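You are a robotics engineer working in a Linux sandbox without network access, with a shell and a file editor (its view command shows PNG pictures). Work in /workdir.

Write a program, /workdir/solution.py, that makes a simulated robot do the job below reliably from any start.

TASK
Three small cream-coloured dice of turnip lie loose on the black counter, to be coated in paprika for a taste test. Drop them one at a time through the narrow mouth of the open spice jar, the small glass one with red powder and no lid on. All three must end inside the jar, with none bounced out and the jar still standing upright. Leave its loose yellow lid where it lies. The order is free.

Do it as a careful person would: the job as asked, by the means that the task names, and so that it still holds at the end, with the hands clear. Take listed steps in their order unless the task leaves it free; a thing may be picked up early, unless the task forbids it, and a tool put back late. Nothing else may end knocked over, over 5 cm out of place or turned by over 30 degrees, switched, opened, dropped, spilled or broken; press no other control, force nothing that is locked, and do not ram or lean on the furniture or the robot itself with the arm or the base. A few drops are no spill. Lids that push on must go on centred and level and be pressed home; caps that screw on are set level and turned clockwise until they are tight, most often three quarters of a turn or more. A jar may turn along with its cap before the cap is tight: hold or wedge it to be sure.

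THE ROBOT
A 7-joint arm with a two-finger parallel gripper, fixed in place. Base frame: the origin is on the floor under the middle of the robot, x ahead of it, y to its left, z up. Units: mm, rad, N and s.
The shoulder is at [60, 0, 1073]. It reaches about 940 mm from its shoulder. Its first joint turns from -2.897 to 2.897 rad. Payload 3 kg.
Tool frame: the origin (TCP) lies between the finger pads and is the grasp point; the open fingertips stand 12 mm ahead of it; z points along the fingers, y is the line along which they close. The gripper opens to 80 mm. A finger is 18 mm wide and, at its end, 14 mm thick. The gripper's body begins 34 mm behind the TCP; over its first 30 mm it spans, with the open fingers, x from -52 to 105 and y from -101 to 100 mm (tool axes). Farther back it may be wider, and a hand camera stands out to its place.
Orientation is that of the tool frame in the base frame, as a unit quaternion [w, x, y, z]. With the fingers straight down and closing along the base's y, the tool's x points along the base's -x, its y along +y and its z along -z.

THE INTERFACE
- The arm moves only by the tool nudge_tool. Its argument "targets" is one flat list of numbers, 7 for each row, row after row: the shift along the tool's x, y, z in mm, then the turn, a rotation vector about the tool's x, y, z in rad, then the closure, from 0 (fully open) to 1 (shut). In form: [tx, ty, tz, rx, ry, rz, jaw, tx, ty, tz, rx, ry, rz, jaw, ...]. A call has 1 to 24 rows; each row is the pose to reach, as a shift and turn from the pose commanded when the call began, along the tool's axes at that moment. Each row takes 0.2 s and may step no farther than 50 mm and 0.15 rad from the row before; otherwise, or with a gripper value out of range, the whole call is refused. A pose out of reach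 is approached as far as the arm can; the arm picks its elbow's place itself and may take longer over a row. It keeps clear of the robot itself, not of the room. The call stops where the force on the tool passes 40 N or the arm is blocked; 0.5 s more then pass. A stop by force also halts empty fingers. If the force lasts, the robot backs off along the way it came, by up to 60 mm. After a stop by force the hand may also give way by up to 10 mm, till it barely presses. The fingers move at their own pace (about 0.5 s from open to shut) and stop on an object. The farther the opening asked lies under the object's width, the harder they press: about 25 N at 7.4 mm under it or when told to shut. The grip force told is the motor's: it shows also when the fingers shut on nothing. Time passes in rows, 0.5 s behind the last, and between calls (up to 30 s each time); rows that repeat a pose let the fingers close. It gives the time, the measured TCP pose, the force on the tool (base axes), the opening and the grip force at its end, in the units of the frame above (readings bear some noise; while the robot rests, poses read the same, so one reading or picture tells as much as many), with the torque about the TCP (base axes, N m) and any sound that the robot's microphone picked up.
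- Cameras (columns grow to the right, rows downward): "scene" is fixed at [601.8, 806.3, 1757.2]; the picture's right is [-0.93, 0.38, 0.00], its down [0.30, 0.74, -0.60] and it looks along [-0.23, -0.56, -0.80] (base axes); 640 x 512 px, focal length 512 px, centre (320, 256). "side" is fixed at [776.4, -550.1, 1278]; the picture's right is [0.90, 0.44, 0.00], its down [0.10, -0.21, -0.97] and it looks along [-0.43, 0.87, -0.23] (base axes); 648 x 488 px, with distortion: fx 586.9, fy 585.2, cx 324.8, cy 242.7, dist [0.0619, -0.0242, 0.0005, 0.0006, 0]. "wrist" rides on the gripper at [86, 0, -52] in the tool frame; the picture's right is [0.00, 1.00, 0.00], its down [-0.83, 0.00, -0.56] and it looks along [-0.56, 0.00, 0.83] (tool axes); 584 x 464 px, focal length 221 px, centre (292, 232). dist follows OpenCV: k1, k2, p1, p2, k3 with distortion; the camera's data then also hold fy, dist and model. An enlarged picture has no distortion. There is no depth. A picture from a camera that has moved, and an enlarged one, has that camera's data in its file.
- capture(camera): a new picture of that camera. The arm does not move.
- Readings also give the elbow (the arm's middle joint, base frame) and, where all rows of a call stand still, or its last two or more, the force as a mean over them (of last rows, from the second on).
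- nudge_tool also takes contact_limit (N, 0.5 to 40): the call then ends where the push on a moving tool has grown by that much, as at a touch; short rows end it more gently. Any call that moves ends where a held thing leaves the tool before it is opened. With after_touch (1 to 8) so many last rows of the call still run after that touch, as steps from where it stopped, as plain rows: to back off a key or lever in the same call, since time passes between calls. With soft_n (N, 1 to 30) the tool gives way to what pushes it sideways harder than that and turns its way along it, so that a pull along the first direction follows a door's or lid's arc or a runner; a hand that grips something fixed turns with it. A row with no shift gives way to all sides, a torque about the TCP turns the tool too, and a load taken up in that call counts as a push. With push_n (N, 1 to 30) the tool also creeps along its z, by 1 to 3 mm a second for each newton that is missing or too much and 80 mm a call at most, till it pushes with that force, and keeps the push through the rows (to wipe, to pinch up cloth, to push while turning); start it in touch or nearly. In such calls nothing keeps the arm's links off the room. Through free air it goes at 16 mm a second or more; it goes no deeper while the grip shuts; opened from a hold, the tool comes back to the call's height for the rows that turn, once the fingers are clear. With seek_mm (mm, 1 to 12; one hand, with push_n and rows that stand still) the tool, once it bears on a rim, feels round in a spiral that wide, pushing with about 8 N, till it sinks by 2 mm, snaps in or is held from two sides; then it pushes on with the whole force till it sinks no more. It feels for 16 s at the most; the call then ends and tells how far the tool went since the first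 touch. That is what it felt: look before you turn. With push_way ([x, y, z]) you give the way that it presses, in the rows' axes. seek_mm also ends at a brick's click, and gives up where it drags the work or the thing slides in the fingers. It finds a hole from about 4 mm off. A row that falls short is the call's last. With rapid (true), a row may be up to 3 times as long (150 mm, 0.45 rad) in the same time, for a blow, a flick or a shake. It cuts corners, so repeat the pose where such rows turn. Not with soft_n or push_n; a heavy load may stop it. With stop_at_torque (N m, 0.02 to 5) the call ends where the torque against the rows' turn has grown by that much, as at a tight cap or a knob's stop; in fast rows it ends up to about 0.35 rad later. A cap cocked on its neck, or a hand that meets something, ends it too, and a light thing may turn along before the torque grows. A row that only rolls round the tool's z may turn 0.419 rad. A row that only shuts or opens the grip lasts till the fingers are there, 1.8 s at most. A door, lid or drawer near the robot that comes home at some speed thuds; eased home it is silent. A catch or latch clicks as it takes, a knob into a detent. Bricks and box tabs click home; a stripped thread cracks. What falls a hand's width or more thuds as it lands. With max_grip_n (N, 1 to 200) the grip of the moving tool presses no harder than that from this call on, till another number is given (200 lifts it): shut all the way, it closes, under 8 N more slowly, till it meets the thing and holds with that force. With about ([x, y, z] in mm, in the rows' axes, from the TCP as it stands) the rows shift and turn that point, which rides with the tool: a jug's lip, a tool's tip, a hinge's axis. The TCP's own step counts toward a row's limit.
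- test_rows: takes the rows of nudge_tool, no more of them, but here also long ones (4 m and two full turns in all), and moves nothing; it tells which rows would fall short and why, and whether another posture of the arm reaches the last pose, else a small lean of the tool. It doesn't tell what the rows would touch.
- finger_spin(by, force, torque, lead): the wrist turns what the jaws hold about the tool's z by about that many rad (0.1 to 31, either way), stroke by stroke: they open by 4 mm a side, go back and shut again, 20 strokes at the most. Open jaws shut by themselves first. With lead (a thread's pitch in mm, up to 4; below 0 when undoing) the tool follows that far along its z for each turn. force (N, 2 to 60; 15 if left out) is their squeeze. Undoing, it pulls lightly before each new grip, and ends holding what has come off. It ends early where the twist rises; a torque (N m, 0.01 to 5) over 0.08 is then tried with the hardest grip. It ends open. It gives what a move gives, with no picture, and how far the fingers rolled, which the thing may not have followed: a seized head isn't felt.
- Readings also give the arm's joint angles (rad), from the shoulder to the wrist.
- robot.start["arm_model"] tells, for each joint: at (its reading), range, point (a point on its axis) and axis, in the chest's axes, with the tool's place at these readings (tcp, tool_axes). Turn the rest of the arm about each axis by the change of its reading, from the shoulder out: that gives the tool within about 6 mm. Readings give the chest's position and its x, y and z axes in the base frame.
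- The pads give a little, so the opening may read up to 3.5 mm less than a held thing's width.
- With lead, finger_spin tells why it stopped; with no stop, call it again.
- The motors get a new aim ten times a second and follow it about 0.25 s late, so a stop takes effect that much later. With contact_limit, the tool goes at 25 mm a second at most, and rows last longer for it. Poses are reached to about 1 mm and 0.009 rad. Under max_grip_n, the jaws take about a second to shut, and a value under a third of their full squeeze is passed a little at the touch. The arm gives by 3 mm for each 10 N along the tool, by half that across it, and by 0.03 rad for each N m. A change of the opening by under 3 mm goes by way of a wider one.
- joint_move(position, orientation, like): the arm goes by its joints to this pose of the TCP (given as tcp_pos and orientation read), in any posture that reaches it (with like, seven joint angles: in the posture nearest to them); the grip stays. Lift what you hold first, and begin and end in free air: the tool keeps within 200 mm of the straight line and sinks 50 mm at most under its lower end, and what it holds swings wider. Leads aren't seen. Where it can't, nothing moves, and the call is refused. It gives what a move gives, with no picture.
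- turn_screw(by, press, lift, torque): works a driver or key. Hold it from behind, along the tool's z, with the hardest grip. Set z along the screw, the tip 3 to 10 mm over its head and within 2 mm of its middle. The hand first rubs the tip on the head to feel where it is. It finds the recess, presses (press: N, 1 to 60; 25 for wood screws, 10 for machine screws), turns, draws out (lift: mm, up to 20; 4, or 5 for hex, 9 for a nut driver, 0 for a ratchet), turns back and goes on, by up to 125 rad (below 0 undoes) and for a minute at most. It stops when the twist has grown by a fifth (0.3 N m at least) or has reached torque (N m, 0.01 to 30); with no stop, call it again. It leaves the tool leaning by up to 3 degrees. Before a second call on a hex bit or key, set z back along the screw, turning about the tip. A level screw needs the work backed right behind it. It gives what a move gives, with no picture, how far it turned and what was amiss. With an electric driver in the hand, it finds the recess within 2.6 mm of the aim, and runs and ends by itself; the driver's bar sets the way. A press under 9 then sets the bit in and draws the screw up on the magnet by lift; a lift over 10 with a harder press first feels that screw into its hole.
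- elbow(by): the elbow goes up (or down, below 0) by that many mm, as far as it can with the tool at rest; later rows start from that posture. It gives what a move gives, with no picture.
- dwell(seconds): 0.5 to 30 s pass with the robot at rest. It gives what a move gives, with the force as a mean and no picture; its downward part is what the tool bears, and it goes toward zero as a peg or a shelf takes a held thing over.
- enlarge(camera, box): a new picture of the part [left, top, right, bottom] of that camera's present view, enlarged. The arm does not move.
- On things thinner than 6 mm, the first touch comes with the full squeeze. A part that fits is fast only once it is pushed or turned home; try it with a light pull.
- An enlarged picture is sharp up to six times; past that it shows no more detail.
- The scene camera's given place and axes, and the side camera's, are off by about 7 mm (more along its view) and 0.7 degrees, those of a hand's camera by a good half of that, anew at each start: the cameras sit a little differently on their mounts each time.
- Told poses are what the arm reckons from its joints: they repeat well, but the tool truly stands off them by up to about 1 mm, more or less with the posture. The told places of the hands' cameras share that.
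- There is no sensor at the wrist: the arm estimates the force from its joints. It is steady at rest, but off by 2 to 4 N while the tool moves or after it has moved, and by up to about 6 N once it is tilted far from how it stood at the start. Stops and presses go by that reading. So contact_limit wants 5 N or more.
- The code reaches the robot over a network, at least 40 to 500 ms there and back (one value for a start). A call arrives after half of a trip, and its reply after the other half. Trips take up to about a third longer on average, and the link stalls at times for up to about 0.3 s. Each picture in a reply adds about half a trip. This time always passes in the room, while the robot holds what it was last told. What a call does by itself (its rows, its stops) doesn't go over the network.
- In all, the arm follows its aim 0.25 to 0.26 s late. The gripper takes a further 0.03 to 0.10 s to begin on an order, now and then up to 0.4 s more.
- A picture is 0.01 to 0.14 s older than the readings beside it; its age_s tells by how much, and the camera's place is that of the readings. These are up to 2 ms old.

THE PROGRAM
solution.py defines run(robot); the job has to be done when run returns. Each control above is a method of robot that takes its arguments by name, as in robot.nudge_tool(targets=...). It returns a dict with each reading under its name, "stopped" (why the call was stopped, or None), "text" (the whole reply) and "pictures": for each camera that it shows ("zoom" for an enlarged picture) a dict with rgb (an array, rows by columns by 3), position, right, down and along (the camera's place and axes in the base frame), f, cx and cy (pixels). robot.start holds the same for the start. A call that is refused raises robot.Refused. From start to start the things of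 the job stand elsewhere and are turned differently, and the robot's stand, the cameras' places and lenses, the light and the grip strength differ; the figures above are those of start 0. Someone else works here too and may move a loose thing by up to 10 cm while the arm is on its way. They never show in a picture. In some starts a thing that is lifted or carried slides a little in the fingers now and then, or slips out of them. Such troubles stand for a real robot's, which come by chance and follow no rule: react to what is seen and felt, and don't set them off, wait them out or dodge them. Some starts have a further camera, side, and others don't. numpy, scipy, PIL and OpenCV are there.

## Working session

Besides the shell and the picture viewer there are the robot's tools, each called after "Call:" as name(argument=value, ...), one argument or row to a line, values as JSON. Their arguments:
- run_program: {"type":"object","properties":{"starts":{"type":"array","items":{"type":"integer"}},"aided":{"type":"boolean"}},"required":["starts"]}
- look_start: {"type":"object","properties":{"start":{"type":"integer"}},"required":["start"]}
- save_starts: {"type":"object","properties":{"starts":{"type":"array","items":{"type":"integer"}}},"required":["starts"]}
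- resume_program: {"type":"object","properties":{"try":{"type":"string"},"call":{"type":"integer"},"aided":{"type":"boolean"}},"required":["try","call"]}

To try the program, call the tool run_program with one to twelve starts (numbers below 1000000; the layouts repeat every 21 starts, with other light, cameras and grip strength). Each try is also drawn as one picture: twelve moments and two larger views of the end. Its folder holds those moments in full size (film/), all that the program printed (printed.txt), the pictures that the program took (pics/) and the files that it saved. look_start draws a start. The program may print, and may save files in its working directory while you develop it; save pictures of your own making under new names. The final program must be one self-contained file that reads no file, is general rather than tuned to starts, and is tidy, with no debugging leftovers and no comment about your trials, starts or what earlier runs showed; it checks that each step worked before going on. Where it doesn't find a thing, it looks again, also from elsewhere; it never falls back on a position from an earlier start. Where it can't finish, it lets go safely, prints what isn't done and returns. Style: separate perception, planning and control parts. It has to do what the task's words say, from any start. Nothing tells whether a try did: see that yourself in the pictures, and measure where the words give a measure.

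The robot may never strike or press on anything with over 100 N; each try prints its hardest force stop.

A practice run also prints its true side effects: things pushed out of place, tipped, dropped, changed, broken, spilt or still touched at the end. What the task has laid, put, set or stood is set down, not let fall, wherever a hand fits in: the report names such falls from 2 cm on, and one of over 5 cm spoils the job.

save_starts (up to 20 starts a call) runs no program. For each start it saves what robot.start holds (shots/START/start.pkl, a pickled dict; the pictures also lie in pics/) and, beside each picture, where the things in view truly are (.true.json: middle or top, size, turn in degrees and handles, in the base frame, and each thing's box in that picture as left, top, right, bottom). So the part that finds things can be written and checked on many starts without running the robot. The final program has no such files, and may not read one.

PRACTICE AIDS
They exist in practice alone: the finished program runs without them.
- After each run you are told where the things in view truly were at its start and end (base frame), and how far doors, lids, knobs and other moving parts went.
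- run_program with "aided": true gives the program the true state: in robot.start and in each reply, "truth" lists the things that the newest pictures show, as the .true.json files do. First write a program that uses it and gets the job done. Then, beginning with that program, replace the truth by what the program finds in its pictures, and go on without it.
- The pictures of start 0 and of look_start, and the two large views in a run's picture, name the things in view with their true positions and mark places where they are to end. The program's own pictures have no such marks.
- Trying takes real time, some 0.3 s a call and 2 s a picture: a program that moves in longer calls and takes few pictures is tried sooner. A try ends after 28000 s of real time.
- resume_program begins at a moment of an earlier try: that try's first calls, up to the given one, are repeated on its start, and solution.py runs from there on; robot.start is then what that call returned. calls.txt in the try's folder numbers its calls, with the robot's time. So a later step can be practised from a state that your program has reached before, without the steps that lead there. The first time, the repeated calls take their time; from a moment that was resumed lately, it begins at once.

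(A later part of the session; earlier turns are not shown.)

View /workdir/runs/034_start322/film.png

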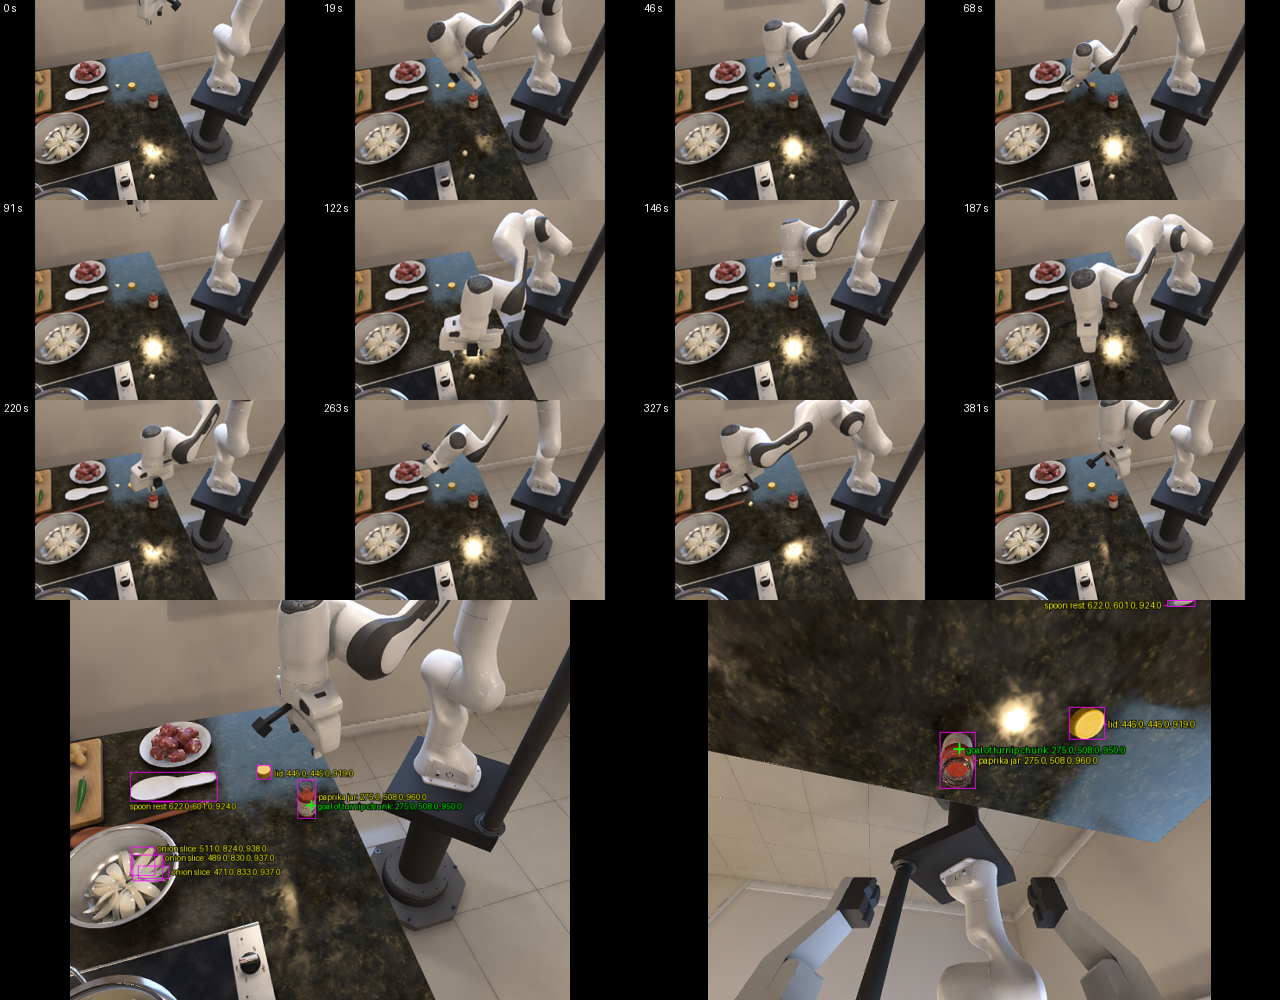

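Call:
run_program(
  starts=[420,421,422,423,424,425,428,430,431,433],
)

```text
start 420: the program ran to its end; ended at 309 s after 212 calls; force stops 0; side effects: none; picture: runs/035_start420/film.png
truly, at the start (base frame, mm): turnip chunk middle [643.0, 538.0, 918.0], turned -46.0 degrees; paprika jar middle [555.0, 206.0, 960.0], turned 19.0 degrees; turnip chunk middle [434.0, 578.0, 917.0], turned -77.0 degrees; turnip chunk middle [554.0, 6.0, 918.0], turned -170.0 degrees
truly, at the end (base frame, mm): turnip chunk middle [550.0, 207.0, 934.0], turned -61.0 degrees; paprika jar middle [555.0, 206.0, 960.0], turned 19.0 degrees; turnip chunk middle [562.0, 209.0, 943.0], turned -77.0 degrees; turnip chunk middle [554.0, 207.0, 922.0], turned -161.0 degrees; lid middle [580.0, 100.0, 919.0], turned -90.0 degrees; spoon rest middle [815.0, 85.0, 924.0], turned 3.0 degrees; lamb piece middle [755.0, -50.0, 932.0], turned -120.0 degrees; lamb piece middle [798.0, -21.0, 930.0], turned 180.0 degrees; lamb piece middle [775.0, -74.0, 952.0], turned -88.0 degrees; onion slice middle [872.0, 356.0, 937.0], turned -158.0 degrees; lamb piece middle [819.0, -48.0, 958.0], turned 151.0 degrees; onion slice middle [883.0, 341.0, 937.0], turned -148.0 degrees; top utensil unit drawer middle [655.0, 403.0, 789.0], slid to 0.0 (shut 0.0, open 475.0); lamb piece middle [754.0, -101.0, 933.0], turned -60.0 degrees; onion slice middle [888.0, 373.0, 933.0], turned -168.0 degrees; onion slice middle [887.0, 397.0, 943.0], turned 141.0 degrees
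truly, parts that move: top utensil unit drawer slides from 0 (shut) to 475 (open) mm: 0 at the start, 0 to 0 on the way, 0 at the end; front right knob turns from 0 (shut) to 240 (open) degrees: 0 at the start, 0 to 0 on the way, 0 at the end; back right knob turns from 0 (shut) to 240 (open) degrees: 0 at the start, 0 to 0 on the way, 0 at the end; second utensil unit drawer slides from 0 (shut) to 475 (open) mm: 0 at the start, 0 to 0 on the way, 0 at the end; oven temperature dial turns from 0 (shut) to 260 (open) degrees: 0 at the start, 0 to 0 on the way, 0 at the end; warming knob turns from 0 (shut) to 240 (open) degrees: 0 at the start, 0 to 0 on the way, 0 at the end
1 of 3 dice are in the jar
2 of 3 dice are in the jar
3 of 3 dice are in the jar
done: all three dice are in the jar

start 421: the program ran to its end; ended at 327 s after 263 calls; force stops 0; side effects: none; picture: runs/035_start421/film.png
truly, at the start (base frame, mm): turnip chunk middle [167.0, 750.0, 918.0], turned -33.0 degrees; paprika jar middle [240.0, 614.0, 960.0], turned -19.0 degrees; turnip chunk middle [200.0, 690.0, 917.0], turned -80.0 degrees; turnip chunk middle [307.0, 581.0, 918.0], turned 71.0 degrees; lid middle [445.0, 516.0, 919.0], turned -45.0 degrees
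truly, at the end (base frame, mm): turnip chunk middle [235.0, 608.0, 941.0], turned -39.0 degrees; paprika jar middle [240.0, 614.0, 960.0], turned -19.0 degrees; turnip chunk middle [243.0, 620.0, 934.0], turned -73.0 degrees; turnip chunk middle [237.0, 619.0, 922.0], turned 131.0 degrees; lid middle [445.0, 516.0, 919.0], turned -45.0 degrees; top utensil unit drawer middle [284.0, 783.0, 789.0], slid to 0.0 (shut 0.0, open 475.0); front right knob middle [184.0, 962.0, 930.0], turned to 0.0 degrees (shut 0.0, open 240.0); onion slice middle [471.0, 904.0, 937.0], turned -113.0 degrees; onion slice middle [452.0, 943.0, 943.0], turned -174.0 degrees; onion slice middle [469.0, 927.0, 933.0], turned -123.0 degrees
truly, parts that move: top utensil unit drawer slides from 0 (shut) to 475 (open) mm: 0 at the start, 0 to 0 on the way, 0 at the end; front right knob turns from 0 (shut) to 240 (open) degrees: 0 at the start, 0 to 0 on the way, 0 at the end; back right knob turns from 0 (shut) to 240 (open) degrees: 0 at the start, 0 to 0 on the way, 0 at the end; second utensil unit drawer slides from 0 (shut) to 475 (open) mm: 0 at the start, 0 to 0 on the way, 0 at the end; oven temperature dial turns from 0 (shut) to 260 (open) degrees: 0 at the start, 0 to 0 on the way, 0 at the end
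setback: the die has shifted in the fingers
1 of 3 dice are in the jar
2 of 3 dice are in the jar
3 of 3 dice are in the jar
done: all three dice are in the jar

start 422: the program ran to its end; ended at 350 s after 289 calls; force stops 0; side effects: none; picture: runs/035_start422/film.png
truly, at the start (base frame, mm): turnip chunk middle [202.0, 554.0, 918.0], turned 125.0 degrees; paprika jar middle [289.0, 585.0, 960.0], turned 50.0 degrees; turnip chunk middle [67.0, 712.0, 917.0], turned 151.0 degrees; turnip chunk middle [366.0, 588.0, 918.0], turned 90.0 degrees
truly, at the end (base frame, mm): turnip chunk middle [289.0, 584.0, 922.0], turned 126.0 degrees; paprika jar middle [289.0, 585.0, 960.0], turned 50.0 degrees; turnip chunk middle [298.0, 590.0, 937.0], turned 32.0 degrees; turnip chunk middle [285.0, 577.0, 948.0], turned -146.0 degrees; lid middle [481.0, 481.0, 919.0], turned -45.0 degrees; top utensil unit drawer middle [319.0, 748.0, 789.0], slid to 0.0 (shut 0.0, open 475.0); onion slice middle [506.0, 869.0, 937.0], turned -113.0 degrees; onion slice middle [524.0, 866.0, 937.0], turned -103.0 degrees; onion slice middle [505.0, 892.0, 933.0], turned -123.0 degrees; onion slice middle [525.0, 868.0, 926.0], turned -115.0 degrees; onion slice middle [547.0, 859.0, 938.0], turned -83.0 degrees; onion slice middle [522.0, 869.0, 921.0], turned -104.0 degrees; onion slice middle [552.0, 860.0, 931.0], turned -86.0 degrees; spoon rest middle [658.0, 636.0, 924.0], turned 48.0 degrees
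truly, parts that move: top utensil unit drawer slides from 0 (shut) to 475 (open) mm: 0 at the start, 0 to 0 on the way, 0 at the end; front right knob turns from 0 (shut) to 240 (open) degrees: 0 at the start, 0 to 0 on the way, 0 at the end; oven temperature dial turns from 0 (shut) to 260 (open) degrees: 0 at the start, 0 to 0 on the way, 0 at the end; back right knob turns from 0 (shut) to 240 (open) degrees: 0 at the start, 0 to 0 on the way, 0 at the end; warming knob turns from 0 (shut) to 240 (open) degrees: 0 at the start, 0 to 0 on the way, 0 at the end
1 of 3 dice are in the jar
setback: the die has shifted in the fingers
2 of 3 dice are in the jar
3 of 3 dice are in the jar
setback: a close look shows no die there
done: all three dice are in the jar

start 423: the program ran to its end; ended at 234 s after 200 calls; force stops 0; side effects: none; picture: runs/035_start423/film.png
truly, at the start (base frame, mm): turnip chunk middle [27.0, 815.0, 918.0], turned -62.0 degrees; paprika jar middle [293.0, 610.0, 960.0], turned 82.0 degrees; turnip chunk middle [188.0, 637.0, 917.0], turned 112.0 degrees; turnip chunk middle [282.0, 737.0, 918.0], turned 117.0 degrees; lid middle [445.0, 516.0, 919.0], turned -45.0 degrees
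truly, at the end (base frame, mm): turnip chunk middle [286.0, 611.0, 947.0], turned -171.0 degrees; paprika jar middle [293.0, 610.0, 960.0], turned 82.0 degrees; turnip chunk middle [296.0, 616.0, 921.0], turned 119.0 degrees; turnip chunk middle [286.0, 609.0, 932.0], turned 155.0 degrees; lid middle [445.0, 516.0, 919.0], turned -45.0 degrees; top utensil unit drawer middle [284.0, 783.0, 789.0], slid to 0.0 (shut 0.0, open 475.0); onion slice middle [471.0, 904.0, 937.0], turned -113.0 degrees; onion slice middle [489.0, 901.0, 937.0], turned -103.0 degrees; spoon rest middle [622.0, 672.0, 924.0], turned 48.0 degrees; onion slice middle [511.0, 894.0, 938.0], turned -83.0 degrees; onion slice middle [469.0, 927.0, 933.0], turned -123.0 degrees; onion slice middle [452.0, 943.0, 943.0], turned -174.0 degrees; front right knob middle [184.0, 962.0, 930.0], turned to 0.0 degrees (shut 0.0, open 240.0)
truly, parts that move: top utensil unit drawer slides from 0 (shut) to 475 (open) mm: 0 at the start, 0 to 0 on the way, 0 at the end; front right knob turns from 0 (shut) to 240 (open) degrees: 0 at the start, 0 to 0 on the way, 0 at the end; back right knob turns from 0 (shut) to 240 (open) degrees: 0 at the start, 0 to 0 on the way, 0 at the end; second utensil unit drawer slides from 0 (shut) to 475 (open) mm: 0 at the start, 0 to 0 on the way, 0 at the end; warming knob turns from 0 (shut) to 240 (open) degrees: 0 at the start, 0 to 0 on the way, 0 at the end
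1 of 3 dice are in the jar
2 of 3 dice are in the jar
3 of 3 dice are in the jar
done: all three dice are in the jar

start 424: the program ran to its end; ended at 387 s after 261 calls; force stops 0; side effects: none; picture: runs/035_start424/film.png
truly, at the start (base frame, mm): turnip chunk middle [102.0, 705.0, 918.0], turned 38.0 degrees; paprika jar middle [204.0, 641.0, 960.0], turned 21.0 degrees; turnip chunk middle [6.0, 805.0, 917.0], turned 107.0 degrees; turnip chunk middle [202.0, 537.0, 918.0], turned 106.0 degrees
truly, at the end (base frame, mm): turnip chunk middle [196.0, 638.0, 938.0], turned 106.0 degrees; paprika jar middle [204.0, 641.0, 960.0], turned 21.0 degrees; turnip chunk middle [212.0, 645.0, 941.0], turned 107.0 degrees; turnip chunk middle [202.0, 640.0, 920.0], turned -158.0 degrees; lid middle [410.0, 481.0, 919.0], turned -45.0 degrees; front right knob middle [148.0, 926.0, 930.0], turned to 0.0 degrees (shut 0.0, open 240.0); top utensil unit drawer middle [249.0, 748.0, 789.0], slid to 0.0 (shut 0.0, open 475.0); onion slice middle [417.0, 908.0, 943.0], turned -174.0 degrees; onion slice middle [412.0, 933.0, 945.0], turned 156.0 degrees; steel bowl middle [468.0, 917.0, 949.0], turned -45.0 degrees
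truly, parts that move: top utensil unit drawer slides from 0 (shut) to 475 (open) mm: 0 at the start, 0 to 0 on the way, 0 at the end; front right knob turns from 0 (shut) to 240 (open) degrees: 0 at the start, 0 to 0 on the way, 0 at the end; back right knob turns from 0 (shut) to 240 (open) degrees: 0 at the start, 0 to 0 on the way, 0 at the end; oven temperature dial turns from 0 (shut) to 260 (open) degrees: 0 at the start, 0 to 0 on the way, 0 at the end; second utensil unit drawer slides from 0 (shut) to 475 (open) mm: 0 at the start, 0 to 0 on the way, 0 at the end; warming knob turns from 0 (shut) to 240 (open) degrees: 0 at the start, 0 to 0 on the way, 0 at the end
1 of 3 dice are in the jar
2 of 3 dice are in the jar
setback: the die has shifted in the fingers
3 of 3 dice are in the jar
done: all three dice are in the jar

start 425: the program ran to its end; ended at 350 s after 251 calls; force stops 0; side effects: none; picture: runs/035_start425/film.png
truly, at the start (base frame, mm): turnip chunk middle [57.0, 755.0, 918.0], turned 173.0 degrees; paprika jar middle [268.0, 631.0, 960.0], turned -19.0 degrees; turnip chunk middle [114.0, 831.0, 917.0], turned -9.0 degrees; turnip chunk middle [357.0, 394.0, 918.0], turned -111.0 degrees; lid middle [481.0, 481.0, 919.0], turned -45.0 degrees
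truly, at the end (base frame, mm): turnip chunk middle [269.0, 631.0, 922.0], turned 173.0 degrees; paprika jar middle [268.0, 631.0, 960.0], turned -19.0 degrees; turnip chunk middle [271.0, 631.0, 949.0], turned -9.0 degrees; turnip chunk middle [265.0, 634.0, 937.0], turned -49.0 degrees; lid middle [481.0, 481.0, 919.0], turned -45.0 degrees; front right knob middle [219.0, 926.0, 930.0], turned to 0.0 degrees (shut 0.0, open 240.0); top utensil unit drawer middle [319.0, 748.0, 789.0], slid to 0.0 (shut 0.0, open 475.0); onion slice middle [506.0, 869.0, 937.0], turned -113.0 degrees; onion slice middle [524.0, 866.0, 937.0], turned -103.0 degrees; onion slice middle [488.0, 908.0, 943.0], turned -174.0 degrees; onion slice middle [505.0, 892.0, 933.0], turned -123.0 degrees; onion slice middle [486.0, 912.0, 933.0], turned -153.0 degrees; onion slice middle [547.0, 859.0, 938.0], turned -83.0 degrees; onion slice middle [513.0, 896.0, 928.0], turned -140.0 degrees; onion slice middle [483.0, 933.0, 945.0], turned 156.0 degrees
truly, parts that move: top utensil unit drawer slides from 0 (shut) to 475 (open) mm: 0 at the start, 0 to 0 on the way, 0 at the end; front right knob turns from 0 (shut) to 240 (open) degrees: 0 at the start, 0 to 0 on the way, 0 at the end; back right knob turns from 0 (shut) to 240 (open) degrees: 0 at the start, 0 to 0 on the way, 0 at the end; second utensil unit drawer slides from 0 (shut) to 475 (open) mm: 0 at the start, 0 to 0 on the way, 0 at the end; store cupboard door turns from 0 (shut) to 108 (open) degrees: 0 at the start, 0 to 0 on the way, 0 at the end; oven temperature dial turns from 0 (shut) to 260 (open) degrees: 0 at the start, 0 to 0 on the way, 0 at the end; warming knob turns from 0 (shut) to 240 (open) degrees: 0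 at the start, 0 to 0 on the way, 0 at the end
setback: the die has shifted in the fingers
1 of 3 dice are in the jar
2 of 3 dice are in the jar
3 of 3 dice are in the jar
done: all three dice are in the jar

start 428: the program ran to its end; ended at 377 s after 283 calls; force stops 0; side effects: none; picture: runs/035_start428/film.png
truly, at the start (base frame, mm): turnip chunk middle [143.0, 656.0, 918.0], turned -162.0 degrees; paprika jar middle [191.0, 602.0, 960.0], turned -49.0 degrees; turnip chunk middle [91.0, 589.0, 917.0], turned -122.0 degrees; turnip chunk middle [308.0, 397.0, 918.0], turned -55.0 degrees
truly, at the end (base frame, mm): turnip chunk middle [196.0, 598.0, 946.0], turned 148.0 degrees; paprika jar middle [191.0, 602.0, 960.0], turned -49.0 degrees; turnip chunk middle [189.0, 601.0, 921.0], turned -116.0 degrees; turnip chunk middle [197.0, 604.0, 934.0], turned -13.0 degrees; lid middle [375.0, 516.0, 919.0], turned -45.0 degrees; top utensil unit drawer middle [213.0, 783.0, 789.0], slid to 0.0 (shut 0.0, open 475.0); front right knob middle [113.0, 962.0, 930.0], turned to 0.0 degrees (shut 0.0, open 240.0); onion slice middle [418.0, 901.0, 937.0], turned -103.0 degrees; onion slice middle [441.0, 894.0, 938.0], turned -83.0 degrees; spoon rest middle [552.0, 672.0, 924.0], turned 48.0 degrees
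truly, parts that move: top utensil unit drawer slides from 0 (shut) to 475 (open) mm: 0 at the start, 0 to 0 on the way, 0 at the end; front right knob turns from 0 (shut) to 240 (open) degrees: 0 at the start, 0 to 0 on the way, 0 at the end; oven temperature dial turns from 0 (shut) to 260 (open) degrees: 0 at the start, 0 to 0 on the way, 0 at the end; second utensil unit drawer slides from 0 (shut) to 475 (open) mm: 0 at the start, 0 to 0 on the way, 0 at the end; back right knob turns from 0 (shut) to 240 (open) degrees: 0 at the start, 0 to 0 on the way, 0 at the end
1 of 3 dice are in the jar
2 of 3 dice are in the jar
setback: the die has shifted in the fingers
setback: the die has shifted in the fingers
3 of 3 dice are in the jar
done: all three dice are in the jar

start 430: the program ran to its end; ended at 249 s after 202 calls; force stops 0; side effects: none; picture: runs/035_start430/film.png
truly, at the start (base frame, mm): turnip chunk middle [79.0, 909.0, 918.0], turned -29.0 degrees; paprika jar middle [228.0, 589.0, 960.0], turned -122.0 degrees; turnip chunk middle [31.0, 778.0, 917.0], turned 161.0 degrees; turnip chunk middle [314.0, 757.0, 918.0], turned 67.0 degrees
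truly, at the end (base frame, mm): turnip chunk middle [228.0, 583.0, 943.0], turned -32.0 degrees; paprika jar middle [228.0, 589.0, 960.0], turned -122.0 degrees; turnip chunk middle [227.0, 597.0, 933.0], turned 151.0 degrees; turnip chunk middle [226.0, 591.0, 922.0], turned 107.0 degrees; lid middle [410.0, 552.0, 919.0], turned -45.0 degrees; top utensil unit drawer middle [249.0, 819.0, 789.0], slid to 0.0 (shut 0.0, open 475.0)
truly, parts that move: top utensil unit drawer slides from 0 (shut) to 475 (open) mm: 0 at the start, 0 to 0 on the way, 0 at the end; front right knob turns from 0 (shut) to 240 (open) degrees: 0 at the start, 0 to 0 on the way, 0 at the end; second utensil unit drawer slides from 0 (shut) to 475 (open) mm: 0 at the start, 0 to 0 on the way, 0 at the end; back right knob turns from 0 (shut) to 240 (open) degrees: 0 at the start, 0 to 0 on the way, 0 at the end; warming knob turns from 0 (shut) to 240 (open) degrees: 0 at the start, 0 to 0 on the way, 0 at the end
1 of 3 dice are in the jar
2 of 3 dice are in the jar
3 of 3 dice are in the jar
done: all three dice are in the jar

start 431: the program ran to its end; ended at 334 s after 253 calls; force stops 0; side effects: none; picture: runs/035_start431/film.png
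truly, at the start (base frame, mm): turnip chunk middle [14.0, 619.0, 918.0], turned 161.0 degrees; paprika jar middle [131.0, 511.0, 960.0], turned 139.0 degrees; turnip chunk middle [144.0, 709.0, 917.0], turned -120.0 degrees; turnip chunk middle [103.0, 563.0, 918.0], turned -123.0 degrees
truly, at the end (base frame, mm): turnip chunk middle [132.0, 510.0, 922.0], turned 105.0 degrees; paprika jar middle [131.0, 511.0, 960.0], turned 139.0 degrees; turnip chunk middle [142.0, 507.0, 938.0], turned -100.0 degrees; turnip chunk middle [122.0, 511.0, 935.0], turned -163.0 degrees; lid middle [339.0, 481.0, 919.0], turned -45.0 degrees; top utensil unit drawer middle [178.0, 748.0, 789.0], slid to 0.0 (shut 0.0, open 475.0)
truly, parts that move: top utensil unit drawer slides from 0 (shut) to 475 (open) mm: 0 at the start, 0 to 0 on the way, 0 at the end; front right knob turns from 0 (shut) to 240 (open) degrees: 0 at the start, 0 to 0 on the way, 0 at the end; back right knob turns from 0 (shut) to 240 (open) degrees: 0 at the start, 0 to 0 on the way, 0 at the end; warming knob turns from 0 (shut) to 240 (open) degrees: 0 at the start, 0 to 0 on the way, 0 at the end; oven temperature dial turns from 0 (shut) to 260 (open) degrees: 0 at the start, 0 to 0 on the way, 0 at the end
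setback: the die has shifted in the fingers
1 of 3 dice are in the jar
2 of 3 dice are in the jar
3 of 3 dice are in the jar
done: all three dice are in the jar

start 433: the program ran to its end; ended at 252 s after 203 calls; force stops 0; side effects: none; picture: runs/035_start433/film.png
truly, at the start (base frame, mm): turnip chunk middle [10.0, 658.0, 918.0], turned -26.0 degrees; paprika jar middle [182.0, 490.0, 960.0], turned 67.0 degrees; turnip chunk middle [151.0, 860.0, 917.0], turned -92.0 degrees; turnip chunk middle [386.0, 321.0, 918.0], turned -19.0 degrees
truly, at the end (base frame, mm): turnip chunk middle [176.0, 491.0, 922.0], turned -86.0 degrees; paprika jar middle [182.0, 490.0, 960.0], turned 67.0 degrees; turnip chunk middle [173.0, 494.0, 936.0], turned -121.0 degrees; turnip chunk middle [190.0, 488.0, 927.0], turned -40.0 degrees; lid middle [410.0, 481.0, 919.0], turned -45.0 degrees; top utensil unit drawer middle [249.0, 748.0, 789.0], slid to 0.0 (shut 0.0, open 475.0)
truly, parts that move: top utensil unit drawer slides from 0 (shut) to 475 (open) mm: 0 at the start, 0 to 0 on the way, 0 at the end; front right knob turns from 0 (shut) to 240 (open) degrees: 0 at the start, 0 to 0 on the way, 0 at the end; oven temperature dial turns from 0 (shut) to 260 (open) degrees: 0 at the start, 0 to 0 on the way, 0 at the end; back right knob turns from 0 (shut) to 240 (open) degrees: 0 at the start, 0 to 0 on the way, 0 at the end; second utensil unit drawer slides from 0 (shut) to 475 (open) mm: 0 at the start, 0 to 0 on the way, 0 at the end; warming knob turns from 0 (shut) to 240 (open) degrees: 0 at the start, 0 to 0 on the way, 0 at the end
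1 of 3 dice are in the jar
2 of 3 dice are in the jar
3 of 3 dice are in the jar
done: all three dice are in the jar
```

```bash
cd /workdir && md5sum solution.py runs/034_start321/solution.py runs/035_start433/solution.py && cat runs/03[45]_*/printed.txt | cut -c1-60 | sort | uniq -c && tail -12 solution.py
```

```text
ce0f54363ffe5ac310f4e455937e5fd5  solution.py
ce0f54363ffe5ac310f4e455937e5fd5  runs/034_start321/solution.py
ce0f54363ffe5ac310f4e455937e5fd5  runs/035_start433/solution.py
     21 1 of 3 dice are in the jar
     21 2 of 3 dice are in the jar
     21 3 of 3 dice are in the jar
     21 done: all three dice are in the jar
      2 setback: a close look shows no die there
      1 setback: stopped in row 10: the held thing left the tool; th
      1 setback: stopped in row 3: the held thing left the tool; the
      7 setback: the die has shifted in the fingers
                print(f"setback: {why}")


def run(robot):
    job = Job(robot)
    job.run()
    job.leave()
    if job.inside >= DICE and job.mouth_clear:
        print("done: all three dice are in the jar")
    else:
        print(f"not done: {job.inside} of {DICE} dice were dropped in"
              + ("" if job.mouth_clear else ", and the jar's mouth was not seen clear"))
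```

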